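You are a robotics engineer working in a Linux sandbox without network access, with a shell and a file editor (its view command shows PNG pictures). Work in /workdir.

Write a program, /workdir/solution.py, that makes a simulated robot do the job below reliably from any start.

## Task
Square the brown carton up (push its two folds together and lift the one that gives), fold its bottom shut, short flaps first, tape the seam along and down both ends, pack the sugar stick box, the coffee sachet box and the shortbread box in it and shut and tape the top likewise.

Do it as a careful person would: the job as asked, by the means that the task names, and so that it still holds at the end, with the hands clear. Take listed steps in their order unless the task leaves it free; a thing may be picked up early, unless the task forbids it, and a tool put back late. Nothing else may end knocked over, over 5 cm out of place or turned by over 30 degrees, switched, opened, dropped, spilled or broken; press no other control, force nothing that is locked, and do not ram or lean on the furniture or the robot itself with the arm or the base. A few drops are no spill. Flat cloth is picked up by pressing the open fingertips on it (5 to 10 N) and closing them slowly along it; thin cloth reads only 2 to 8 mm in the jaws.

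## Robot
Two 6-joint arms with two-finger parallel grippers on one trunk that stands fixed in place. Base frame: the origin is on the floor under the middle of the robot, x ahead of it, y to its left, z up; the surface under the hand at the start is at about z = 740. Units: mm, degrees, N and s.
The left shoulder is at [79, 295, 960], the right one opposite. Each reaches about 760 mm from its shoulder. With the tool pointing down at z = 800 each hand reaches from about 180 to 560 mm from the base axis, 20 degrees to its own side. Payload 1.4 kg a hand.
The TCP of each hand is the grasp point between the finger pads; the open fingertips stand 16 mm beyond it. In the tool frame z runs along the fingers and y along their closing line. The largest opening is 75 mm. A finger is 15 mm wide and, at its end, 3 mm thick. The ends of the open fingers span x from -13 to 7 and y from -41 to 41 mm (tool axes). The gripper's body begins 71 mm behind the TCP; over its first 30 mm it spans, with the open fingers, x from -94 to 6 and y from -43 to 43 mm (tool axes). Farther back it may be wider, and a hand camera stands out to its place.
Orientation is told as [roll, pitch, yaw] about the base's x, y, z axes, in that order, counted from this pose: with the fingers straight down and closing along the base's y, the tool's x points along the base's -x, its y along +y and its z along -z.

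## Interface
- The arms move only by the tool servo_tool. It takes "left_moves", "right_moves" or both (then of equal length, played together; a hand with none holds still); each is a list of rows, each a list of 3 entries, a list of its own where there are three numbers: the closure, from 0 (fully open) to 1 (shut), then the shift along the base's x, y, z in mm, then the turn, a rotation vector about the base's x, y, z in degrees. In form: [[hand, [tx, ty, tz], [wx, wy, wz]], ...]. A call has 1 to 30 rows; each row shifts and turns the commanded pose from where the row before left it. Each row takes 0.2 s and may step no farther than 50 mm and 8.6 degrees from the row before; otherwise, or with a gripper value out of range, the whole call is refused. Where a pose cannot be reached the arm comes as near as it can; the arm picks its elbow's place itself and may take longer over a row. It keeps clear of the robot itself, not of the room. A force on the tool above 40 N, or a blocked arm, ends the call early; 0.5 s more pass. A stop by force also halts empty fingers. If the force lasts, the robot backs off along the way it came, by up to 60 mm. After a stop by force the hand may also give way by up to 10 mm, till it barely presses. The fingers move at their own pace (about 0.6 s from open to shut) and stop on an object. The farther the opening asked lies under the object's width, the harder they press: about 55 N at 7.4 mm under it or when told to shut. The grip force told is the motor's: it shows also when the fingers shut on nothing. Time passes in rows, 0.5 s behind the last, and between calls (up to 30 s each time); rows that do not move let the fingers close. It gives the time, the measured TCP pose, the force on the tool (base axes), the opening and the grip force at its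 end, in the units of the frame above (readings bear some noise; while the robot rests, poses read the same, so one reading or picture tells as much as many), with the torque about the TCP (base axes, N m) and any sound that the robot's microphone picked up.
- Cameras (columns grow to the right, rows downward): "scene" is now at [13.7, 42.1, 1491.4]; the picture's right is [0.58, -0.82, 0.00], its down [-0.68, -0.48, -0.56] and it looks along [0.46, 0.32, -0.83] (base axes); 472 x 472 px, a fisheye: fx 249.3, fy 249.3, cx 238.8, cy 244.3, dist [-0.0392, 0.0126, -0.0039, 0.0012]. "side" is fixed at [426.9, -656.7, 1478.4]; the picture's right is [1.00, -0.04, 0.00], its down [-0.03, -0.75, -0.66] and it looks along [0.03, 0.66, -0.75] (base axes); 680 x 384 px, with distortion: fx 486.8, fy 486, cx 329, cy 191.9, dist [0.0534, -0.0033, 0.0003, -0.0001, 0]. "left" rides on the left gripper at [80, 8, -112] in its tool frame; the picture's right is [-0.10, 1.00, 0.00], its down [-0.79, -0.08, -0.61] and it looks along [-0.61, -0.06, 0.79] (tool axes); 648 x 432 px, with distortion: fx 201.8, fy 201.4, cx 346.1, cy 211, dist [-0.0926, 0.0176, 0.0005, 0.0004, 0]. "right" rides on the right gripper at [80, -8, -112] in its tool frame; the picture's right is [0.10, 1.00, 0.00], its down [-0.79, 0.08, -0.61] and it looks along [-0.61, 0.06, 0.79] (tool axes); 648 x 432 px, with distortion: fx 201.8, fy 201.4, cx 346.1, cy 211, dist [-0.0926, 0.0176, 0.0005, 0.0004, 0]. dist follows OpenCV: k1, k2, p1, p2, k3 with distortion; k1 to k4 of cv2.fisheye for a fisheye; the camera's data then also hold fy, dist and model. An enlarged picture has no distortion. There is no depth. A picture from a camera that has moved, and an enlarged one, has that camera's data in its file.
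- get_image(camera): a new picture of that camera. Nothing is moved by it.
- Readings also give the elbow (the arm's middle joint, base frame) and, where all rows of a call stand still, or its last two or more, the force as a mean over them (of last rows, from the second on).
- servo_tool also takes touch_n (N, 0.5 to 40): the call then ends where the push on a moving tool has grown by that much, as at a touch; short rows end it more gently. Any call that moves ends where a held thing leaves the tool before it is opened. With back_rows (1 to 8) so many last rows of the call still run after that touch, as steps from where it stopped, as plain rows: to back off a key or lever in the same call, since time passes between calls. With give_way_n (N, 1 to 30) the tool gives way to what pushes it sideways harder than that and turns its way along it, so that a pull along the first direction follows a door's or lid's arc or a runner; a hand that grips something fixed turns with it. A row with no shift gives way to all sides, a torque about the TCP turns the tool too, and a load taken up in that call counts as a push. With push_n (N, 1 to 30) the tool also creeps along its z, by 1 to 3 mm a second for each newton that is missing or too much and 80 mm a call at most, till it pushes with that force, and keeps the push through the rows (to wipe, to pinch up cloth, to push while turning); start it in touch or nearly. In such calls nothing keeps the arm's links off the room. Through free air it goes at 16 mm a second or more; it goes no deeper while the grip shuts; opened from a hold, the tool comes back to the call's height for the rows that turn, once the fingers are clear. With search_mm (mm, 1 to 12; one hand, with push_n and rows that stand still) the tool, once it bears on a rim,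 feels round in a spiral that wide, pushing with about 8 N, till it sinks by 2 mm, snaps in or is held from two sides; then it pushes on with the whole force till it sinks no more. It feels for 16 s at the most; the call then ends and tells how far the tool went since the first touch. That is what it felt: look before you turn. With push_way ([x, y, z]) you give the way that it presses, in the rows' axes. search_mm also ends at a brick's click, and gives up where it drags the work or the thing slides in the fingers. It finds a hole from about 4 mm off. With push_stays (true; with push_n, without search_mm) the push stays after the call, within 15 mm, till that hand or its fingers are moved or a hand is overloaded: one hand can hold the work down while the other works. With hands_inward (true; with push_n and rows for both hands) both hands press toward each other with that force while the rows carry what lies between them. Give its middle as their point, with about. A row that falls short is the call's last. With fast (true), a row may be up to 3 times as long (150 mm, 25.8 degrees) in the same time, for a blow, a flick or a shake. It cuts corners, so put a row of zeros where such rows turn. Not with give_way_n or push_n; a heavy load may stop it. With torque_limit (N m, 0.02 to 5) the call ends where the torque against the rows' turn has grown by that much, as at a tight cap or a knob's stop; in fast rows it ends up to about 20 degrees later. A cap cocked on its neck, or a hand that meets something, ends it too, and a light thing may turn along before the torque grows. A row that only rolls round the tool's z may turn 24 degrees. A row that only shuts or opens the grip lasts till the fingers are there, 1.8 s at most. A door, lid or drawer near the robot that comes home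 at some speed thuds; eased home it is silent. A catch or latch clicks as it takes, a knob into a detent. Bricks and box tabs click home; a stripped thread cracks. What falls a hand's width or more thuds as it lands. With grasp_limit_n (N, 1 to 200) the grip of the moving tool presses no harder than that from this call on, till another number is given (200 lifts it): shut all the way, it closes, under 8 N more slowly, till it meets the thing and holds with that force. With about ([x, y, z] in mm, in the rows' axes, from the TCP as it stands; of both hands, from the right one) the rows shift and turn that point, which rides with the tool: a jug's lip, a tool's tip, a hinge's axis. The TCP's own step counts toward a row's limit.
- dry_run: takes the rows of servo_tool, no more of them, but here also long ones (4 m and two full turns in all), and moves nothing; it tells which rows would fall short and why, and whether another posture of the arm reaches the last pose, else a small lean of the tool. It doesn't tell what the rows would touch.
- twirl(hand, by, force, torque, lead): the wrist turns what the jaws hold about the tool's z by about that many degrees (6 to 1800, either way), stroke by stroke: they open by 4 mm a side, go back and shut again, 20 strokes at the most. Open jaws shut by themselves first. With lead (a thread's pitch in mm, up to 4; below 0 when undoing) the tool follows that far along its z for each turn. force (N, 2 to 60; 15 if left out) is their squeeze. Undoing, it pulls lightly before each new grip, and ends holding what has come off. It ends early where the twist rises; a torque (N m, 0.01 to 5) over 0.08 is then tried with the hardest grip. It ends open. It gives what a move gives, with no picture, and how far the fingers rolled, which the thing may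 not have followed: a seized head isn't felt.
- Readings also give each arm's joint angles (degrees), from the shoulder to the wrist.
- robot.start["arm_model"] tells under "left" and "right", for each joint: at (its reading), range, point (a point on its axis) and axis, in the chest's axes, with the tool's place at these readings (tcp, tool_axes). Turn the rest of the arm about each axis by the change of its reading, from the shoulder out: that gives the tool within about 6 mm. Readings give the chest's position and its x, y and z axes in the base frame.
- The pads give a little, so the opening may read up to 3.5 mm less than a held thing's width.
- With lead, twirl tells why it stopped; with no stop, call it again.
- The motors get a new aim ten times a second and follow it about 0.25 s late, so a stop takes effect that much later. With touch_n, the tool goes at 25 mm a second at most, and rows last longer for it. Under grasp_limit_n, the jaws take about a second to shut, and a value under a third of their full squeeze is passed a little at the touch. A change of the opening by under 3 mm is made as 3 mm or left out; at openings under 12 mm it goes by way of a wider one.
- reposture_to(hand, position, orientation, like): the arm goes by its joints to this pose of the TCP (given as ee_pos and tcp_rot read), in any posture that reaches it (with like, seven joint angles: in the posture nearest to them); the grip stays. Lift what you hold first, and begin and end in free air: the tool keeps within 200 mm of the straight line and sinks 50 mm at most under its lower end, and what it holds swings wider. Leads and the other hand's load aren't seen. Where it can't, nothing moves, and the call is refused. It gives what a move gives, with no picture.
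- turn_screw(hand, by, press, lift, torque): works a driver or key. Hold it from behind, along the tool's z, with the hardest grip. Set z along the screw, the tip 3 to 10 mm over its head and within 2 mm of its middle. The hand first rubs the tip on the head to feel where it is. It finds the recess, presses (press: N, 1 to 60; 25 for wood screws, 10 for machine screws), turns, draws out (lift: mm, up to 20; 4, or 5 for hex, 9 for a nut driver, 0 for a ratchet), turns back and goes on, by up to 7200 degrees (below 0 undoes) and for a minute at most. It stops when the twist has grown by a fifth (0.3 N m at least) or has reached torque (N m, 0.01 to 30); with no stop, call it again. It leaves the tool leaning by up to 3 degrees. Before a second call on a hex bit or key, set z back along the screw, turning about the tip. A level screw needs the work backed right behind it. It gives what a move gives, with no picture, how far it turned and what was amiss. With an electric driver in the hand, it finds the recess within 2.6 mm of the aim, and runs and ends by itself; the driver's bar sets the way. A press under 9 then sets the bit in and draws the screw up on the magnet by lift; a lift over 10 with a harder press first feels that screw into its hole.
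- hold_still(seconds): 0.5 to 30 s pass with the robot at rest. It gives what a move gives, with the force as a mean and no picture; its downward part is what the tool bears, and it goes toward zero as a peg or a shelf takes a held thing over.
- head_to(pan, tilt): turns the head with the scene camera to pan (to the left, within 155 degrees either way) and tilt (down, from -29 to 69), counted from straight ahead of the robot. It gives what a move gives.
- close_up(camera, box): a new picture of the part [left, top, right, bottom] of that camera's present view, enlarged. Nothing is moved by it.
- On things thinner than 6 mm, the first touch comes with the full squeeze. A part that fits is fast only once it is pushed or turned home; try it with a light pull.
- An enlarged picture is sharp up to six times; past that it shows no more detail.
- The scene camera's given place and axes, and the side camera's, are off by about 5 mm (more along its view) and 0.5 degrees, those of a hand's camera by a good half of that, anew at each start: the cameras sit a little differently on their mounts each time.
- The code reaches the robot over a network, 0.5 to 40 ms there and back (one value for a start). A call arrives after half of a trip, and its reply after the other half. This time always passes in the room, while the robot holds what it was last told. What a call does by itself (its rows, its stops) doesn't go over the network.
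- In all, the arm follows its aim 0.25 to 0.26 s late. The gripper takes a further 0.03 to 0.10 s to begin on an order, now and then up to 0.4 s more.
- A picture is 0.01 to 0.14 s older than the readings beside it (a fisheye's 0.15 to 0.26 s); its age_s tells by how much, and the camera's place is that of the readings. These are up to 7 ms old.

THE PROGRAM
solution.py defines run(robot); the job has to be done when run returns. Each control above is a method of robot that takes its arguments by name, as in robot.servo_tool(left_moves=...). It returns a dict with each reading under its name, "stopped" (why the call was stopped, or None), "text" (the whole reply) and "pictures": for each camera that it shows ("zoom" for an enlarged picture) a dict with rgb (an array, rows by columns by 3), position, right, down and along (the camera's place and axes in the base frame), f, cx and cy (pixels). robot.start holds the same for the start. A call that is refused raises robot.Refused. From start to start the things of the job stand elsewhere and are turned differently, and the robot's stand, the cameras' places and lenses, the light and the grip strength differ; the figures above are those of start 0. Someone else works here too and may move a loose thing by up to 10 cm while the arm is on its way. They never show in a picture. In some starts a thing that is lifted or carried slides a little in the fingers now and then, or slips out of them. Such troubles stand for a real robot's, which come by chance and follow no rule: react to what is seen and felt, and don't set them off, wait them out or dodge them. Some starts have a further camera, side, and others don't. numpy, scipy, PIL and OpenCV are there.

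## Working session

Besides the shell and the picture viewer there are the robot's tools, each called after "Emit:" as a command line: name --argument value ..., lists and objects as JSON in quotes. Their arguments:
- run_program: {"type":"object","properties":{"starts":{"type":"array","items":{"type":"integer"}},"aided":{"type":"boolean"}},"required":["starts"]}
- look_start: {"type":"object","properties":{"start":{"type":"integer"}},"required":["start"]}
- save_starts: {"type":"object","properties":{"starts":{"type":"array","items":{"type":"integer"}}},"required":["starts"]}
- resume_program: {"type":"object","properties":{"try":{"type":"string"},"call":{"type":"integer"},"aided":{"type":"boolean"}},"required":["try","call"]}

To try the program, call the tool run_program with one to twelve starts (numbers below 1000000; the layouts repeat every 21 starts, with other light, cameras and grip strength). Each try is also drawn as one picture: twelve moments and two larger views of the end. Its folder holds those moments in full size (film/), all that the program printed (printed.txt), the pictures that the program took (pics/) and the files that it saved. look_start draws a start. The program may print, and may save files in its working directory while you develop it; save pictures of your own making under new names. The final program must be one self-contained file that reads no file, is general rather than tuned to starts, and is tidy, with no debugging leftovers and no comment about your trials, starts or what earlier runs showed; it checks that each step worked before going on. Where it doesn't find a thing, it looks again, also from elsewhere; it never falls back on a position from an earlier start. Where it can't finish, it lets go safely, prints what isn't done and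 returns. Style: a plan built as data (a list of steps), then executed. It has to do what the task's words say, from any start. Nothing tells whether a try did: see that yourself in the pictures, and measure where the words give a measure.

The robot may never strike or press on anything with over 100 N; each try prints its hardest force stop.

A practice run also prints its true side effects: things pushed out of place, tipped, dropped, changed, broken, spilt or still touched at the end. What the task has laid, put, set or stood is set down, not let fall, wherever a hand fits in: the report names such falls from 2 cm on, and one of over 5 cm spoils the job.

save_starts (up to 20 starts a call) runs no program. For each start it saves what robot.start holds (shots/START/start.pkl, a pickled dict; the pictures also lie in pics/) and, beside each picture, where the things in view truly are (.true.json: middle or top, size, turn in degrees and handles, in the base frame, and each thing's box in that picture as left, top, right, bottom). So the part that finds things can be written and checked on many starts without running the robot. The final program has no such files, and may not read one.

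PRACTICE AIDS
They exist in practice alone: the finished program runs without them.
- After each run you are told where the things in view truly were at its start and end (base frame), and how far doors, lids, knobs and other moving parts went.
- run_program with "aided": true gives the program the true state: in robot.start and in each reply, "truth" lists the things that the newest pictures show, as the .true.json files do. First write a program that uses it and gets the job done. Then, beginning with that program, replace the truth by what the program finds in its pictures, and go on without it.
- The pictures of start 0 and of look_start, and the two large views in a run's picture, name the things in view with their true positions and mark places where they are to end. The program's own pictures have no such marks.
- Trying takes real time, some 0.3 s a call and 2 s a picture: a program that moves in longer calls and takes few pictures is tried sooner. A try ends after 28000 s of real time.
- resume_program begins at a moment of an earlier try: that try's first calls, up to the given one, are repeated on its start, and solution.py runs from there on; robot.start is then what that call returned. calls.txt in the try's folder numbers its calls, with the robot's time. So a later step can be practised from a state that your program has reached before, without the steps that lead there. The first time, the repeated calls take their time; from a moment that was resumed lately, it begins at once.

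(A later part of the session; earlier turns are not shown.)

```bash
cd /workdir; sed -n 1,430p src/e_job.py
```

```text
# ---------------------------------------------------------------- the job

def close_to(pose, other, distance=10.0, angle=5.0):
    return np.linalg.norm(pose.p - other.p) < distance and np.linalg.norm(turn_between(pose.R, other.R)) < angle


def wedge(carton, pitch, lean):
    """Fingers coming down from over the carton's left end, closing across it."""
    return rot(carton.a, pitch) @ rot(carton.n, -lean) @ pointing(-Z, -carton.a)


def on_left_flap(carton, angle, force=0.0, gap=0.0):
    radius, pitch, lean, swing = lookup(angle, [(30, 69, 16, 38, 16), (60, 65, 14, 38, 12), (90, 62, 8, 35, 5), (120, 64, 2, 30, 0), (150, 70, 0, 26, 0)])
    return pressing(carton.flap('left'), angle, radius, 0 * Z, rot(Z, swing) @ wedge(carton, pitch, lean), force, gap, 0.75)


def on_right_flap(carton, angle, force=0.0, gap=0.0):
    direction, tilt, roll = lookup(angle, [(10, 78, 26, -62), (98, 100, 18, -75)])
    return pressing(carton.flap('right'), angle, 62, 46 * carton.n, tilted(carton.yaw + direction, tilt, roll), force, gap)


def on_front_flap(carton, angle, force=0.0, gap=0.0):
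    return pressing(carton.flap('front'), angle, np.interp(angle, (30, 90), (66, 58)), 60 * carton.a, tilted(carton.yaw + 115, 42), force, gap)


def on_back_flap(carton, angle, force=0.0, gap=0.0):
    """Parted jaws, the farther finger on the back flap and the nearer one over the front flap."""
    flap, spot = carton.flap('back'), np.array([0, 26, 14.0])
    point = flap.hinge - 75 * carton.a + 61 * flap.along(angle) + (4 + gap) * flap.outward(angle)
    return placed(point, wedge(carton, -8, 44), spot, PARTED).pushing(-flap.outward(angle) * force * 72 / 61, spot)


def over_both_flaps(carton, pitch=0.0):
    return placed(carton.on_top(-75, 0, 6), wedge(carton, pitch, 42), grip=PARTED)


def by_long_flap(carton, side, angle=0.0):
    return pinching(carton.flap(side), angle, -103 * carton.a, 68 * carton.a, 65)


def by_handle(carton, angle=0.0):
    """The grasp on the back flap by which the open carton is held and carried."""
    return pinching(carton.flap('back'), angle, -30 * carton.a, 55 * carton.a, 66)


def by_right_flap(carton, angle=0.0):
    return pinching(carton.flap('right'), angle, 0 * Z, 35 * carton.n)


def box_grasp(box, way, lean):
    """Jaws across a box, the fingers leaning along it, one way or the other."""
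    along = way * box.axes[:, 0]
    R = rot(np.cross(Z, along), -lean) @ pointing(-Z, -along)
    return Pose(box.centre + (box.size[2] / 2 - 8) * Z - 8 * along, R, OPEN)


def dragging(arm, point, force=0 * Z):
    """One fingertip of the parted jaws on top of a thing, the arm stretched as need be."""
    R, spot = tilted(heading(point - arm.base), 25, -55 * arm.sign), TIP + [0, 17 * arm.sign, 0]
    return arm.eased(placed(point, R, spot, 0.6), spot, 12).pushing(force, spot)


def towing(box, way, direction):
    """The path of a fingertip that tows a box by one end. It swings round gently, as a pull across the box would tip it."""
    axis = heading(way * box.axes[:, 0])
    swing = np.clip(wrapped(direction - axis), -45, 45)
    points = [box.centre + box.axes @ [way * (box.size[0] / 2 - 26), -way * swing / 5, box.size[2] / 2]]
    for _ in range(10):
        swing = np.clip(wrapped(direction - axis), -45, 45)
        points.append(points[-1] + 20 * toward(axis + swing))
        axis += swing / 4
    return points


# where the carton stands to be folded and packed, where to be taped, and where it lies to be stood up
FOLDING_PLACE, TAPING_PLACE, LYING_PLACE = Carton(440, -80, -42), Carton(440, -80, -35), Carton(466, -77, -45, 90)
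# how far the roller lies across the seam from where the joints tell, by the gun's lean
WRIST_GIVE = [(-22, -8), (12, 0), (35, 3), (54, 9)]
FACING = -8
BRACE = 0.85
PACKING_LEAN = 22
LEANS = (PACKING_LEAN, 30, 42, 6)
# where each box goes: across the carton, how far the hand leans off the wall, and on which other box
PACKING = {'sugar stick box': (37, 8, None), 'coffee sachet box': (-33, -7, None), 'shortbread box': (-30, -4, 'coffee sachet box')}


class Job:
    def __init__(self, robot):
        self.body = Body(robot)
        self.left, self.right = self.body.arms
        self.go, self.move = self.body.go, self.body.move
        self.eyes = Eyes(self.body)
        self.room = self.carton = self.gun = self.gun_home = self.gun_hold = self.gun_in_hand = self.box_in_hand = None
        self.goods, self.packed, self.strokes = {}, {}, 0
        self.offset = self.trim = 0 * Z

    # ------------------------------------------------------------ looking and getting there

    def obstacles(self):
        things = [self.gun, *self.goods.values(), *(self.room.fixtures if self.room else [])]
        return [box for box in things if box is not None] + (self.carton.panels() if self.carton else [])

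    def travel(self, arm, goal):
        self.body.travel(arm, goal, self.obstacles())

    def park(self, *arms):
        for arm in arms or self.body.arms:
            goal = Pose(np.array([260, -520.0 * arm.sign, 980]), tilted(-25 * arm.sign, 25), OPEN)
            if not close_to(arm.pose, goal):
                self.travel(arm, goal)

    def gripping(self, arm):
        return arm.aim.grip == SHUT and self.body.opening(arm) > 1.2

    def idle(self, arm):
        return not arm.pose.wrench.any() and not self.gripping(arm)

    def search(self, what, see, known):
        """What a look finds. Failing that, look all over the table and from elsewhere, idle hands out of the way."""
        thing = see(not known)
        for pan in (FACING, FACING + 25, FACING - 25):
            if thing is not None:
                return thing
            for arm in filter(self.idle, self.body.arms):
                self.park(arm)
            self.eyes.face(pan)
            thing = see(True)
            if pan != FACING:
                self.eyes.face(FACING)
        if thing is None:
            raise Trouble(f'the {what} is not to be seen')
        return thing

    def see_carton(self):
        self.carton = self.search('carton', partial(self.eyes.carton, self.carton), self.carton)
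        return self.carton

    def see_gun(self):
        self.gun = self.search('tape gun', partial(self.eyes.gun, self.gun), self.gun)
        return self.gun

    def see_goods(self):
        guesses = {name: self.goods.get(name) for name in GOODS if name not in self.packed}
        self.goods = self.search(' or '.join(guesses), partial(self.eyes.goods, guesses), all(guesses.values()))
        return self.goods

    def approach(self, see, poses):
        """Bring hands to their poses by a thing, and follow it if it has been moved meanwhile."""
        for _ in range(5):
            thing = see()
            behind = {arm: pose for arm, pose in poses(thing).items() if not close_to(arm.pose, pose, 15, 7)}
            if not behind:
                return thing
            for arm, pose in behind.items():
                self.travel(arm, pose)
        raise Trouble('the thing does not stay in its place')

    def let_go(self):
        """Put down what the hands hold, and take them clear."""
        for arm in self.body.arms[::-1]:
            pose, push = self.body.measured(arm).gripping(arm.aim.grip), arm.pose.wrench[:3]
            if self.body.opening(arm) < 12:
                arm.unload()
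            with suppress(Trouble):
                if len(arm.load):
                    self.go(arm, arm.bearing(pose), arm.bearing(arm.eased(pose.shifted(70 * Z))))
                elif self.gripping(arm):
                    self.go(arm, pose, *[pose.gripping(HALF)] * 2, arm.eased(pose.gripping(HALF).backed(70)))
                else:
                    self.go(arm, pose, arm.eased(pose.shifted(-70 * unit(push)) if push.any() else pose.backed(70)))
            if len(arm.load):
                with suppress(Trouble):
                    self.rest_gun() if arm is self.right else self.put_box(*self.box_in_hand)
        for arm in self.body.arms:
            with suppress(Trouble):
                self.park(arm)

    def together(self, stages, **options):
        """Lead both hands through stages, each of which has a pose for either."""
        self.move({arm: [stage[arm] for stage in stages] for arm in self.body.arms}, **options)

    def settle(self, arm, pose):
        """Correct the aim until the hand has really got to a pose; gives the correction."""
        shift = np.zeros(3)
        for _ in range(3):
            self.go(arm, pose.shifted(shift), step=12)
            error = pose.p - self.body.measured(arm).p
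            if np.linalg.norm(error) < 4:
                break
            if np.linalg.norm(error) > 30:
                raise Trouble(f'the {arm.side} hand is held back')
            shift = shift + error
        return shift

    # ------------------------------------------------------------ holding flaps

    def shut_on_flap(self, arm, *path):
        try:
            self.go(arm, *path, grasp_limit_n=200)
        except Slipped:
            self.go(arm, path[-1], step=10)
        if not 1.2 < self.body.opening(arm) < 6:
            raise Trouble(f'the {arm.side} hand has not got the flap (jaws at {self.body.opening(arm)} mm)')

    def take_flap(self, arm, pose):
        self.go(arm, pose.backed(70).gripping(OPEN), pose.gripping(OPEN))
        self.shut_on_flap(arm, pose.gripping(HALF), pose)

    def leave_flap(self, arm, back=80):
        pose = arm.pose.relaxed().gripping(0.55)
        self.go(arm, arm.pose.relaxed(), pose, pose, pose.backed(back))

    def bend(self, arm, grasp, start, end):
        self.go(arm, *[grasp(angle) for angle in np.linspace(start, end, 6)[1:]], turn=4.5)

    def crease(self, side, start):
        """Bend the long flap in the left hand so far in, and for so long, that it stays half shut."""
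        grasp = partial(by_long_flap, self.carton, side)
        self.bend(self.left, grasp, start, 66)
        self.carton.flaps[side] = 37.0
        self.body.wait(10)
        self.bend(self.left, grasp, 66, 38)
        self.leave_flap(self.left, 75)

    def push_flap(self, arm, touch, start, end, brace=BRACE):
        """Push a flap over as hard as it takes, while the other hand holds the carton against a share of the push."""
        base = self.body.arms[arm is self.left]
        holding, shift, extra = base.pose, 0 * Z, 0.0
        rest = self.body.measured(base).p
        self.go(arm, touch(start, 0, 4), step=8)
        for angle in np.linspace(start, end, round((end - start) / 12) + 1):
            for _ in range(3):
                pose = touch(angle, np.interp(angle - start, (0, 12 + start / 2, 45, 120), (3.5, 8.5, 8.5, 5)) + extra)
                against = holding.pushing(-brace * pose.wrench[:3] * [1, 1, 0], holding.R.T @ (pose.p + pose.R @ TIP - holding.p))
                self.move({arm: [pose.shifted(shift)], base: [against]}, step=10)
                lag = pose.p - self.body.measured(arm).p + self.body.measured(base).p - rest
                push = unit(pose.wrench[:3])
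                behind = lag @ push
                if np.linalg.norm(lag - min(behind, 0) * push) > 35:
                    raise Trouble('the flap is stuck')
                extra = np.clip(extra + behind / 6, -2, 5) if angle > start else 0.0
                shift = 0.8 * shift + 0.5 * (lag - behind * push)
                if behind < 8:
                    break
        self.go(base, holding)
        return shift

    # ------------------------------------------------------------ steps

    def survey(self):
        self.park()
        self.eyes.face(FACING)
        self.eyes.learn_wood()
        self.eyes.calibrate()
        self.room = self.eyes.room()
        self.see_carton()
        self.see_goods()
        self.see_gun()

    def best_grasp(self, box, leans, others):
        """The way and lean at which the left hand takes a box best, or None."""
        left, rated = self.left, []
        for way, lean in ((way, lean) for lean in leans for way in (1, -1)):
            pose = box_grasp(box, way, lean)
            reach = min(left.margin(pose.shifted(height * Z)) for height in (0, 70))
            if reach > 6:
                room = left.clearance([left.joints(pose)], OPEN, others, np.array([[0, 0, 0, 0]]))[0]
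                rated.append((min(reach, 20) + 3 * min(room, 6) - abs(lean - PACKING_LEAN) / 10, room, way, lean))
        return max(rated)[2:] if rated and max(rated)[1] > -6 else None

    def others(self, name):
        return [box for box in self.obstacles() if box is not self.goods[name]]

    def squaring_place(self):
        """The nearest place of the flat carton at which both hands have room to square it up."""
        carton, nearest = self.carton, max(415, self.room.front + 100)
        return replace(carton, x=np.clip(carton.x, nearest, 450),
                       y=np.clip(carton.y, -240, -195), yaw=np.clip(carton.yaw, -80, -76))

    def work_space(self):
        """Boxes that cover the table where the carton is going to be handled, and where goods are to be towed."""
        carton, boxes = self.carton, []
        for box in self.goods.values():
            if self.best_grasp(box, LEANS, []) is None:
                way = heading(self.left.base - box.centre)
                boxes.append(on_table(*(box.centre + 100 * toward(way))[:2], way, (200, 130, 100)))
        if carton.corner < 60:
            place = self.squaring_place()
            stages = [carton.between(place, k) for k in (0, .5, 1)]
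            boxes += [on_table(stage.x, stage.y, stage.yaw, (LENGTH + WIDTH + 20, 290, 100)) for stage in stages]
            boxes.append(on_table(*place.at(-LENGTH)[:2], place.yaw, (90, 110, 100)))
            carton = place.standing_at(place.at(-WIDTH / 2 - 14))
        stages = [carton.between(FOLDING_PLACE, k) for k in (0, .5, 1)]
        return boxes + [on_table(stage.x, stage.y, stage.yaw, (LENGTH + 50, 280, 100)) for stage in stages]

    def well_placed(self, box, others):
        return (min(space.distance(box.points(4)).min() for space in self.work_space()) > 0
                and self.best_grasp(box, [PACKING_LEAN], others) is not None)

    def free_places(self, name):
        """Places for a box where it is out of the way and easy to take, the nearest first."""
        box, others, places = self.goods[name], self.others(name), []
        for x in np.arange(self.room.front + 50, 600, 25):
            for y in np.arange(100, self.room.left - 50, 25):
                for yaw in (0, -45, -90, 45):
                    place = on_table(x, y, yaw, box.size)
                    roomy = on_table(x, y, yaw, box.size + [30, 75, 0]).points(5)
                    corners = place.points()
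                    if (corners[:, 0].min() > self.room.front + 20 and corners[:, 1].max() < self.room.left - 20
                            and all(other.distance(roomy).min() > 0 for other in others)):
                        places.append(place)
        places.sort(key=lambda place: np.linalg.norm(place.centre - box.centre))
        return (place for place in places if self.well_placed(replace(place, size=place.size + [30, 30, 0]), others))

    def take_box(self, name, leans):
        """Lift a box with the left hand; gives the lean of the grasp."""
        left = self.left

        def grasp(goods):
            choice = self.best_grasp(goods[name], leans, self.others(name))
            if choice is None:
                raise Trouble(f'the {name} cannot be taken where it is')
            return choice

        goods = self.approach(self.see_goods, lambda goods: {left: box_grasp(goods[name], *grasp(goods)).shifted(70 * Z)})
        box, choice = goods[name], grasp(goods)
        pose = box_grasp(box, *choice)
        self.go(left, pose.shifted(45 * Z), pose, step=14)
        self.go(left, pose.gripping(SHUT), grasp_limit_n=18)
        if abs(self.body.opening(left) + 2 - box.size[1:]).min() > 6:
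            self.go(left, pose, pose, pose.shifted(70 * Z))
            raise Trouble(f'the left hand has not got the {name}')
        balls = box.centre + np.outer((-40, 0, 40), box.axes[:, 0])
        left.load = np.c_[(balls - pose.p) @ pose.R, [28] * 3]
        left.weight, left.mass_centre = GOODS_WEIGHT, left.load[1, :3]
        self.box_in_hand = name, self.goods.pop(name), choice[1]
        self.go(left, left.bearing(pose.gripping(SHUT).shifted(70 * Z)), step=15)
        return choice[1]

    def set_box_down(self, pose):
        left = self.left
        pose = pose.gripping(SHUT)
        above = left.eased(pose.shifted(45 * Z), spare=16)
        shift = self.settle(left, left.bearing(above))
        self.go(left, left.bearing(left.eased(pose.shifted(shift + 10 * Z))), pose.shifted(shift * [1, 1, 0] - 3 * Z), step=8)
        left.unload()
        pose = pose.gripping(1 - (self.body.opening(left) + 13) / JAWS)
        self.go(left, pose, pose, above.gripping(pose.grip), step=12)

    def put_box(self, name, place, lean):
        """Set the box in the left hand down on the table."""
        left, poses = self.left, [box_grasp(place, way, lean) for way in (1, -1)]
        pose = max(poses, key=lambda pose: min(left.margin(pose), left.margin(pose.shifted(70 * Z))))
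        self.travel(left, pose.gripping(SHUT).shifted(70 * Z))
        self.set_box_down(pose)
        self.goods[name] = place

    def drag_nearer(self, name):
        """Tow a box that is out of reach toward the left arm by a fingertip on its top."""
        def plan(goods):
            box, others, rated = goods[name], self.others(name), []
            for arm, way, aside in product(self.body.arms, (1, -1), range(-75, 76, 15)):
                points = towing(box, way, heading(self.left.base - box.centre) + aside)
                for count, point in enumerate(points, 1):
                    if (min(arm.margin(dragging(arm, point + height * Z)) for height in (0, 50)) < 6
                            or min(other.distance(point - 20 * Z) for other in others) < 40):
                        break
                    if count > 3:
                        rated.append((max(np.linalg.norm((point - self.left.base)[:2]), 470) + 2 * count, arm, points[:count]))
            if not rated:
                raise Trouble(f'the {name} is out of reach')
            return min(rated, key=lambda option: option[0])[1:]

        def waiting(goods):
            arm, points = plan(goods)
            return {arm: dragging(arm, points[0] + 50 * Z)}

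        arm, points = plan(self.approach(self.see_goods, waiting))
        self.go(arm, dragging(arm, points[0] + 8 * Z), dragging(arm, points[0], -8 * Z), step=9)
        self.go(arm, *[dragging(arm, point, 3 * unit(point - last) - 8 * Z) for last, point in zip(points, points[1:])], step=12)
        self.go(arm, dragging(arm, points[-1]), dragging(arm, points[-1] + 50 * Z))

    def tidy_goods(self):
        """Move the goods that are in the carton's way or out of reach."""
        for _ in range(12):
            goods = self.see_goods()
            astray = [name for name, box in goods.items() if not self.well_placed(box, self.others(name))]
            if not astray:
                return
            astray.sort(key=lambda name: np.linalg.norm(goods[name].centre - self.left.base))
            name = next((name for name in astray if self.best_grasp(goods[name], LEANS, self.others(name))), None)
            if name is None:
                self.drag_nearer(astray[0])
            else:
                place = next(self.free_places(name), None)
                if place is None:
                    raise Trouble(f'there is no room for the {name}')
                self.put_box(name, place, self.take_box(name, LEANS))
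            self.park()
        raise Trouble('the goods are not ready')

    def put_in(self, name):
        """Set a box down in the carton; gives the height at which its top then lies over the floor."""
        left, (across, roll, under) = self.left, PACKING[name]
        self.take_box(name, [PACKING_LEAN])
        carton, size, floor = self.see_carton(), GOODS[name], self.packed.get(under, 0)
        top = floor + size[1] + size[2] - self.body.opening(left) - 2

        def over(u, n, t, roll=0.0):
            return left.eased(Pose(carton.at(u, n, t), rot(carton.a, roll) @ wedge(carton, 0, PACKING_LEAN)), spare=12)

        depth = -SHORT_HINGE + BOARD / 2 + floor + size[2] - 8 + abs(roll) * .45
        entry = [over(5, 0, 195), over(15, 0, 140), over(30, 0, 100), over(36, across * .5, depth + 65, roll * .5)]
        self.travel(left, entry[0])
        self.go(left, *map(left.bearing, entry[1:]), step=14)
        self.set_box_down(over(38, across, depth, roll))
        self.go(left, *[pose.gripping(left.pose.grip) for pose in entry[:0:-1]], over(5, 0, 175).gripping(left.pose.grip), step=16)
        self.park()
        return top

    def pack(self, name):
        top = GOODS[name][2]
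        for _ in range(3):
            if self.eyes.shows_inside(self.see_carton(), name):
                self.packed[name] = top
                self.goods.pop(name, None)
                return
            self.tidy_goods()
```

```bash
cd /workdir; sed -n 431,846p src/e_job.py
```

```text
            top = self.put_in(name)
        raise Trouble(f'the {name} is not in the carton')

    def slide_carton(self):
        """Slide the flat carton to its place under a fingertip of each hand."""
        def fingers(carton, height=0.0, press=0.0, goal=None):
            poses = {}
            for arm in self.body.arms:
                point = carton.at(120 * arm.sign) * [1, 1, 0]
                pull = 0 * Z if goal is None else goal.at(120 * arm.sign) * [1, 1, 0] - point
                poses[arm] = dragging(arm, point + (TABLE + 11 + height) * Z, 4.5 * pull / max(np.linalg.norm(pull), 10) - press * Z)
            return poses

        for _ in range(4):
            if self.see_carton().near(self.squaring_place(), 16, 4):
                return
            carton = self.approach(self.see_carton, lambda carton: fingers(carton, 40))
            place = self.squaring_place()
            beyond = carton.between(place, 2)
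            self.together([fingers(carton, 8), fingers(carton, 0, 8)], step=9)
            self.together([fingers(carton.between(place, k), 0, 8, beyond) for k in np.linspace(0, 1, 6)], step=10)
            self.together([fingers(place, 0, 8), fingers(place), fingers(place, 40)], step=12)
            self.carton = place
        raise Trouble('the carton does not come to its place')

    def square_up(self):
        """Push the two folds together, lift the one that gives, and crease the tube well past square."""
        left, right = self.left, self.right

        def hands(carton):
            """Where the left fold is to be pushed to, the finger that stops it there, and the one by the right fold."""
            a, away = carton.a, np.cross(Z, carton.a)
            reach = LENGTH / 2 + WIDTH / 2 * cos_sin(carton.corner)[0]
            stop = carton.at(-reach - 14) * [1, 1, 0] + TABLE * Z
            upright = pointing(-Z, -away)
            leaning = left.eased(touching(stop - 3 * a, -Z, rot(away, -32) @ upright), TIP, 14).R
            return stop, touching(stop - 3 * a, -Z, leaning), touching(stop + (2 * reach + 36) * a, -Z, rot(away, -4) @ upright)

        def waiting(carton):
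            _, backing, lifter = hands(carton)
            return {left: backing.shifted(35 * Z), right: lifter.shifted(35 * Z)}

        carton = self.approach(self.see_carton, waiting)
        a, away = carton.a, np.cross(Z, carton.a)
        stop, backing, lifter = hands(carton)
        R = lifter.R
        self.move({left: [backing.shifted(8 * Z), backing.pushing(-4 * Z), backing.pushing(-14 * Z)],
                   right: [lifter.shifted(8 * Z), lifter.pushing(-3 * Z)]}, step=8)
        backing = replace(backing, p=self.body.measured(left).p)
        lifter = lifter.shifted((self.body.measured(right).p - lifter.p) * Z)
        self.go(right, lifter.shifted(1.5 * Z), lifter.shifted(1.5 * Z - 31 * a).pushing(-4 * a), step=7)
        lifter = replace(lifter, p=self.body.measured(right).p * [1, 1, 0] + lifter.p * Z)
        spot = np.array([0, 5, 4.0])
        hinge = lifter.p + R @ spot - (WIDTH + 7) * a - 8.5 * Z
        for force, lift in ((12, 10), (18, 15), (23, 19), (26, 23), (26, 33)):
            self.move({left: [backing.pushing(0.7 * force * a - 14 * Z)] * 3,
                       right: [lifter.shifted(lift * Z).pushing(-force * a, spot)] * 3}, step=10)

        def fold(angle):
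            c, s = cos_sin(angle)
            return hinge + WIDTH * (a * c + Z * s)

        def squeeze(angle):
            return np.interp(angle, (15, 30, 45, 60, 90), (21, 14, 9, 5.5, 2.5))

        def raising(angle):
            axes = rot(a, np.interp(angle, (30, 90), (0, 26))) @ R
            return placed(fold(angle) + 2 * Z, axes, spot).pushing(unit(stop - fold(angle)) * squeeze(angle), spot)

        def raise_fold(angles):
            self.move({left: [backing.pushing(0.7 * squeeze(angle) * a - min(14, 4 + squeeze(angle)) * Z) for angle in angles],
                       right: [raising(angle) for angle in angles]}, step=12)

        def creasing(angle, share, down, side):
            axes = rot(a, 26 + 6 * share) @ rot(away, -41 * share + max(0, angle - 90) / 4) @ R
            contact = spot + share * np.array([0, 1, -6])
            place = fold(angle) + BOARD * cos_sin(angle)[1] * a + 2 * Z
            return placed(place, axes, contact).pushing(-side * cos_sin(angle)[1] * a - down * Z, contact)

        raise_fold(range(15, 46, 3))
        if (self.body.measured(right).p - right.pose.p) @ a > 16:
            self.go(right, *[placed(fold(angle) + 25 * a, R, spot) for angle in (45, 30, 15, 5)], step=12)
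            raise Trouble('the fold did not give')
        raise_fold(range(50, 91, 5))
        self.go(right, *[creasing(90, k, 2 + 6 * k * k, 2.5) for k in np.linspace(.1, 1, 10)], step=10)
        self.go(left, backing.shifted(10 * Z - 12 * a), backing.shifted(100 * Z - 60 * a), step=15)
        self.carton = replace(carton, corner=135.0).standing_at(stop + (LENGTH / 2 - 60) * a)
        self.park(left)
        self.go(right, *[creasing(angle, 1, 8, 2.5) for angle in np.linspace(90, 140, 10)], step=10)
        self.body.wait(20)
        self.go(right, *[creasing(angle, 1, 3.5, 1) for angle in np.linspace(140, 95, 8)], step=10)
        self.go(right, right.pose.relaxed().shifted(40 * a + 50 * Z), step=12)
        self.carton = replace(carton, corner=92.0).standing_at(stop + LENGTH / 2 * a)
        self.park(right)
        if not 72 < self.see_carton().corner < 112:
            raise Trouble('the carton does not stay square')

    def lay_down(self):
        """Carry the carton between two fingertips and lay it with an open end toward the robot.

        Squeezed off its middle, a carton that stands with its shut end up swings over as it is lifted."""
        def squeezing(point, yaw, force=0.0, gap=0.0):
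            poses = {}
            for arm, R in ((self.left, tilted(-70, 50, 30)), (self.right, tilted(*lookup(yaw, [(-80, 60, 45), (-47, 64, 57), (-33, 74, 57)]), 72))):
                inward = -arm.sign * toward(yaw)
                wall = point - (LENGTH / 2 + BOARD + gap) * inward
                poses[arm] = touching(wall, inward, arm.eased(placed(wall, R), TIP).R).pushing(force * (inward + Z / 15))
            return poses

        def spot(carton):
            return carton.at(0, 50, 15 * carton.floored) if carton.tip else carton.at(0, -50, -15)

        for _ in range(3):
            carton = self.see_carton()
            if carton.near(LYING_PLACE, 40, 12) if carton.tip else not carton.flaps['back']:
                return
            carton = self.approach(self.see_carton, lambda carton: squeezing(spot(carton), carton.yaw, 0, 40))
            goal = carton.tumbled()[0] if carton.flaps['back'] else carton
            goal = goal.between(LYING_PLACE, 1)
            start, end, away = spot(carton), spot(goal), np.cross(Z, goal.a)
            # share of the way, and how far above and short of the straight line
            stages = [(0, 20, 0), (1, 20, 0)] if carton.tip else [(0, 53, -5), (.3, 73, 3), (1, 62, 35), (1, 47, 25)]
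            self.together([squeezing(start, carton.yaw, 0, 4), squeezing(start, carton.yaw, 10)], step=8)
            self.together([squeezing(start + (end - start) * share + above * Z - short * away, carton.between(goal, share).yaw, 10)
                           for share, above, short in stages + [(1, -3, 0)]], step=6)
            self.together([squeezing(end, goal.yaw), squeezing(end + 10 * Z, goal.yaw, 0, 40)], step=8)
            self.carton = goal
            self.park()
        raise Trouble('the carton does not come to lie in its place')

    def take_handle(self):
        carton = self.approach(self.see_carton, lambda carton: {self.left: by_handle(carton).backed(75).gripping(OPEN)})
        self.take_flap(self.left, by_handle(carton))
        return carton

    def stand_up(self):
        """Take the lying carton by its upper flap and stand it with that end up."""
        left, start = self.left, self.take_handle()
        end = start.between(FOLDING_PLACE, 1)
        path = [by_handle(start.between(end, k)).shifted(22 * min(1, 4 * k) * Z).pushing(1.2 * Z) for k in np.linspace(0, 1, 9)[1:]]
        self.go(left, *path, step=20, turn=4)
        self.go(left, by_handle(end), step=8)
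        self.leave_flap(left)
        self.carton = end
        self.park()
        if self.see_carton().tip:
            raise Trouble('the carton does not stand')

    def move_gun(self, goal):
        """Carry the gun low over the table to another place, unless it is there."""
        right, end = self.right, gun_grasp(goal, FROM_BEHIND)
        for _ in range(3):
            if close_to(gun_grasp(self.see_gun(), FROM_BEHIND), end, 22, 12):
                return
            gun = self.approach(self.see_gun, lambda gun: {right: gun_grasp(gun, FROM_BEHIND).backed(80).gripping(OPEN)})
            self.gun_home = self.gun_home or gun
            self.take_gun(gun, FROM_BEHIND)
            self.go(right, right.bearing(right.pose.shifted(15 * Z)), right.bearing(end.shifted(15 * Z)), end, turn=5)
            self.leave_gun(goal)
            self.park()
        raise Trouble('the tape gun does not come to its place')

    def take_gun(self, gun, hold):
        right, pose = self.right, gun_grasp(gun, hold)
        self.go(right, pose.backed(70).gripping(OPEN), pose.gripping(OPEN))
        self.go(right, pose.gripping(HALF), pose, grasp_limit_n=200)
        if not 17 < self.body.opening(right) < 28:
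            raise Trouble('the right hand has not got the gun')
        right.load = np.c_[in_hand(GUN_BALLS[:, :3], hold), GUN_BALLS[:, 3]]
        right.weight, right.mass_centre, self.gun = GUN_WEIGHT, in_hand(GUN_MASS, hold), None
        self.gun_hold = hold

    def leave_gun(self, place):
        right, pose = self.right, self.right.pose.relaxed().gripping(0.2)
        self.go(right, pose, pose, pose.shifted(80 * Z))
        right.unload()
        self.gun = place

    def gun_stand(self):
        return on_table(max(455, self.room.front + 145), -422, 55, GUN_SIZE)

    def lay_gun_ready(self):
        self.move_gun(self.gun_stand())
        self.gun_home = self.gun_home or self.gun

    def put_gun_back(self):
        self.move_gun(self.gun_home)

    def fold_left_flap(self):
        """Bring the carton to its place, and bend the left flap in so far that it stays shut."""
        left, right = self.left, self.right
        carton = self.carton = replace(self.take_handle().between(FOLDING_PLACE, 1), corner=90.0)
        self.go(left, by_handle(carton, -4), step=10, turn=3)
        self.travel(right, by_right_flap(carton).backed(75).gripping(OPEN))
        self.take_flap(right, by_right_flap(carton))
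        self.bend(right, lambda angle: by_right_flap(carton, angle), 0, 22)
        carton.flaps = dict(carton.flaps, right=22.0)
        self.leave_flap(left)
        self.travel(left, on_left_flap(carton, 0, 0, 35))
        carton.flaps['left'] = 146.0
        self.push_flap(left, partial(on_left_flap, carton), 0, 146)
        self.body.wait(15)
        self.go(left, *[on_left_flap(carton, angle, 0, 4) for angle in np.linspace(146, 80, 5)],
                on_left_flap(carton, 60, 0, 30), on_left_flap(carton, 30, 0, 50), step=12)
        carton.flaps['left'] = 86.0

    def fold_right_flap(self):
        """Hold the right flap down until the front flap has come over it."""
        left, right = self.left, self.right
        carton = self.see_carton() if self.idle(right) else self.carton
        if carton.flaps['front']:
            return
        self.travel(left, by_long_flap(carton, 'front').backed(75).gripping(OPEN))
        self.take_flap(left, by_long_flap(carton, 'front'))
        if not self.idle(right):
            self.bend(right, lambda angle: by_right_flap(carton, angle), 22, 10)
            self.leave_flap(right, 60)
        carton.flaps['right'] = 10.0
        self.travel(right, on_right_flap(carton, 10, 0, 28))
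        carton.flaps['right'] = 98.0
        self.push_flap(right, partial(on_right_flap, carton), 10, 98)
        self.body.wait(8)
        self.bend(left, lambda angle: by_long_flap(carton, 'front', angle), 0, 32)
        self.go(right, on_right_flap(carton, 90, 0, 4), right.eased(on_right_flap(carton, 90).shifted(85 * Z), TIP), step=15)
        carton.flaps['right'] = 86.0
        self.crease('front', 32)

    def press_front_flap(self, brace):
        right, carton = self.right, self.carton
        carton.flaps['front'] = 37.0
        self.travel(right, on_front_flap(carton, 36, 0, 30))
        carton.flaps['front'] = 90.0
        self.push_flap(right, partial(on_front_flap, carton), 36, 90, brace)
        self.go(right, on_front_flap(carton, 90, 12), step=8)

    def fold_long_flaps(self):
        """Turn the carton for taping, press the front flap down with the right hand, and crease the back one."""
        left = self.left
        if self.carton.flaps['back']:
            return
        carton = self.approach(self.see_carton, lambda carton: {left: by_long_flap(carton, 'back').backed(75).gripping(OPEN)})
        self.take_flap(left, by_long_flap(carton, 'back'))
        self.carton = carton.between(TAPING_PLACE, 1)
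        self.go(left, by_long_flap(self.carton, 'back'), step=10, turn=2)
        self.press_front_flap(BRACE)
        self.crease('back', 0)

    def hold_flaps_shut(self):
        """Press the back flap down beside the front one, and level the left hand on both by feeling each."""
        left, right, carton = self.left, self.right, self.see_carton()
        carton.flaps['back'] = 37.0
        if self.idle(right):
            self.press_front_flap(0)
        self.travel(left, on_back_flap(carton, 36, 0, 22))
        carton.flaps['back'] = 90.0
        shift = self.push_flap(left, partial(on_back_flap, carton), 36, 90, 0) * [1, 1, 0]

        def fingertips(pitch):
            self.go(left, left.firmly(over_both_flaps(carton, pitch).shifted(shift), -Z), turn=4)
            hand = self.body.measured(left)
            return [(hand.p + hand.R @ (TIP + side * 26 * Y) - carton.on_top())[2] for side in (1, -1)]

        far, near = fingertips(-9)[0], fingertips(7)[1]
        print('   tips', round(far, 1), round(near, 1))
        if max(far, near) > 25 or abs(far - near) > 12:
            raise Trouble('the long flaps do not shut')
        fingertips(far - near - 1.3)
        self.go(right, on_front_flap(carton, 80, 0, 20), on_front_flap(carton, 60, 0, 40), step=25)

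    def roller(self, u, above, lean, force=0 * Z, across=0.0):
        """The right hand's pose that has the gun's roller at a place by the carton's top."""
        across = across - lookup(lean, WRIST_GIVE)[0] + (0, 6, -6)[self.strokes % 3]
        (spot, hold), point = self.gun_in_hand, self.carton.on_top(u, across, above) + self.offset + self.trim
        poses = [placed(point, hanging(-self.carton.a, lean + more) @ hold, spot) for more in range(0, 14, 2)]
        pose = next((pose for pose in poses if self.right.margin(pose) > 8), poses[-1])
        return self.right.bearing(pose).pushing(force, spot)

    def draw(self, *stages, step=8):
        """Lead the roller through stages. Where it strays, trim the aim; where it bears on the carton, note the surface."""
        self.go(self.right, *[self.roller(*stage) for stage in stages], step=step)
        hand, pose = self.body.measured(self.right), self.right.pose
        error = pose.p - self.trim - hand.p + (pose.R - hand.R) @ self.gun_in_hand[0]
        if np.linalg.norm(error) > 35:
            raise Trouble('the tape gun is held back')
        push = unit(stages[-1][3]) if np.any(stages[-1][3:4]) else 0 * Z
        self.offset = self.offset - push * (error @ push)
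        self.trim = self.trim + 0.8 * (error - push * (error @ push))
        return np.linalg.norm(error)

    def bring_roller(self, *stages):
        """Draw through the air, until the roller is really at the last stage."""
        for _ in range(4):
            if self.draw(*stages) < 3.5:
                return
            stages = stages[-1:]

    def lift_gun(self):
        """Take the gun, and find how it sits in the fingers by setting its roller on the top, off the seam."""
        right = self.right
        gun = self.approach(self.see_gun, lambda gun: {right: gun_grasp(gun, FROM_AHEAD).backed(80).gripping(OPEN)})
        self.take_gun(gun, FROM_AHEAD)
        self.go(right, *[right.bearing(right.pose.shifted(height * Z)) for height in (40, 90)])
        self.gun_in_hand = in_hand(GUN_ROLLER, FROM_AHEAD), FROM_AHEAD
        self.offset = self.trim = 0 * Z
        self.travel(right, self.roller(85, 50, 12, across=-48))
        self.go(right, self.roller(85, 25, 12, across=-48), self.roller(85, 2, 12, -2 * Z, -48), step=7)
        self.body.wait(1)
        hand, (spot, hold) = self.body.measured(right), self.gun_in_hand
        seen = self.eyes.roller(hand, hand.p + hand.R @ spot, hand.R @ hold.T, self.see_carton().on_top(above=ROLLER_RADIUS)[2])
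        if seen is None:
            raise Trouble('the roller is not to be seen on the carton')
        point, axes = seen
        self.gun_in_hand = hand.R.T @ (point - hand.p), axes.T @ hand.R
        self.go(right, self.roller(90, 35, 12, across=-40), self.roller(175, 35, 0), self.roller(170, -50, -22))

    def tape_seam(self):
        """Draw tape up the right end, along the seam and down the left end."""
        left, carton, draw = self.left, self.carton, self.draw
        a, n, end = carton.a, carton.n, LENGTH / 2 + BOARD + ROLLER_RADIUS
        for side in (0, 7, -7, 14, -14):
            self.bring_roller((end + 14, -62, -22, 0 * Z, side))
            self.bring_roller((end + 10, -56, -22, 0 * Z, side))
            self.body.sounds = ''
            draw((end, -55, -22, 0 * Z, side), (end, -54, -22, -5 * a, side), step=5)
            draw((end, -44, -22, -6 * a, side), step=4)
            if 'rip' in self.body.sounds:
                break
            draw((end + 14, -46, -22, 0 * Z, side))
        else:
            raise Trouble('the tape does not take')
        draw((end, -28, -22, -5 * a, side), step=4)
        draw((end, -10, -22, -5 * a, side), step=4)
        self.go(self.right, self.roller(end, 8, -22, -5 * a, side), self.roller(end, 22, -22, -4 * a, side), step=5)
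        self.bring_roller((100, 30, -10), (104, 24, 18))
        draw((104, 8, 18), (104, 8, 18), (104, 12, 18, -2 * Z), (104, 12, 18, -6 * Z), step=5)
        draw((114, 12, 18, -6 * Z), step=4)
        draw((82, 12, 18, -6 * Z), step=4)
        draw((52, 12, 20, -6 * Z), step=4)
        lifted = left.pose.relaxed().shifted(8 * Z)
        hold = placed(carton.on_top(-30, 68, 3), tilted(carton.yaw - 45, 52, -45))
        self.go(left, lifted, lifted, lifted.shifted(-35 * a), lifted.shifted(40 * n - 70 * a + 20 * Z).gripping(HALF),
                hold.shifted(70 * n - 60 * a + 35 * Z), hold.shifted(20 * n + 35 * Z), hold.shifted(15 * Z),
                left.firmly(hold, -Z), step=25)
        self.see_carton()
        draw((-36, 12, 35, -6 * Z), step=4)
        draw((-100, 12, 46, -6 * Z), step=4)
        draw((-117, 12, 48, -6 * Z), step=4)
        self.bring_roller((-118, 18, 50), (-end - 14, 20, 52))
        self.bring_roller((-end - 12, -12, 54))
        draw((-end, -12, 54), (-end, -12, 54, 5.2 * a))
        draw((-end, -32, 54, 5.2 * a), step=4)
        draw((-end, -52, 54, 5.2 * a), step=4)
        self.go(self.right, self.roller(-end, -50, 35, 3 * a), turn=3)
        draw((-end - 30, -50, 35))
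        self.go(left, hold.shifted(15 * Z), hold.shifted(70 * n - 60 * a + 35 * Z))
        self.park(left)

    def rest_gun(self):
        right, stand = self.right, self.gun_stand()
        if len(right.load):
            pose = gun_grasp(stand, self.gun_hold)
            self.travel(right, pose.shifted(90 * Z))
            self.go(right, right.bearing(pose.shifted(25 * Z)), pose.shifted(2 * Z), step=15)
            self.leave_gun(stand)
        self.park(right)

    def check_tape(self):
        bare = self.eyes.bare_seam(self.see_carton())
        self.strokes = self.strokes + 1 if bare else 0
        if bare:
            raise Trouble(f'{bare} mm of the seam are bare')


# ---------------------------------------------------------------- the plan

@dataclass(eq=False)
class Step:
    """Something to do, and the steps that lead up to it again after trouble."""
    name: str
    action: Callable
    lead_up: list = field(default_factory=list)


def turning(end):
    """The steps that bring one end of the carton up."""
    lay = Step(f'lay the carton with its {end} toward the robot', Job.lay_down)
    return [lay, Step(f'stand the carton {end} up', Job.stand_up, [lay])]


def shutting(end):
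    """The steps that fold and tape one end of the carton."""
    ready = Step('lay the tape gun ready', Job.lay_gun_ready)
    hold = Step(f'hold the {end} shut', Job.hold_flaps_shut)
    lift = Step(f'take the tape gun to the {end}', Job.lift_gun, [ready, hold])
    tape = Step(f'tape the {end}', Job.tape_seam, [ready, hold, lift])
    rest = Step(f'lay the tape gun beside the {end}', Job.rest_gun)
    return [ready,
            Step(f'fold the left {end} flap', Job.fold_left_flap),
            Step(f'fold the right {end} flap', Job.fold_right_flap),
            Step(f'fold the long {end} flaps', Job.fold_long_flaps),
            hold, lift, tape, rest,
            Step(f'see that the {end} is taped', Job.check_tape, [ready, hold, lift, tape, rest])]


CLEARING = [Step('set the goods ready', Job.tidy_goods), Step('slide the carton into place', Job.slide_carton)]
PLAN = [
    Step('look round', Job.survey),
    *CLEARING,
    Step('square the carton up', Job.square_up, CLEARING),
    *turning('bottom'),
    *shutting('bottom'),
    *turning('top'),
    *[Step(f'pack the {name}', partial(Job.pack, name=name)) for name in GOODS],
    *shutting('top'),
    Step('put the tape gun back', Job.put_gun_back),
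]
```

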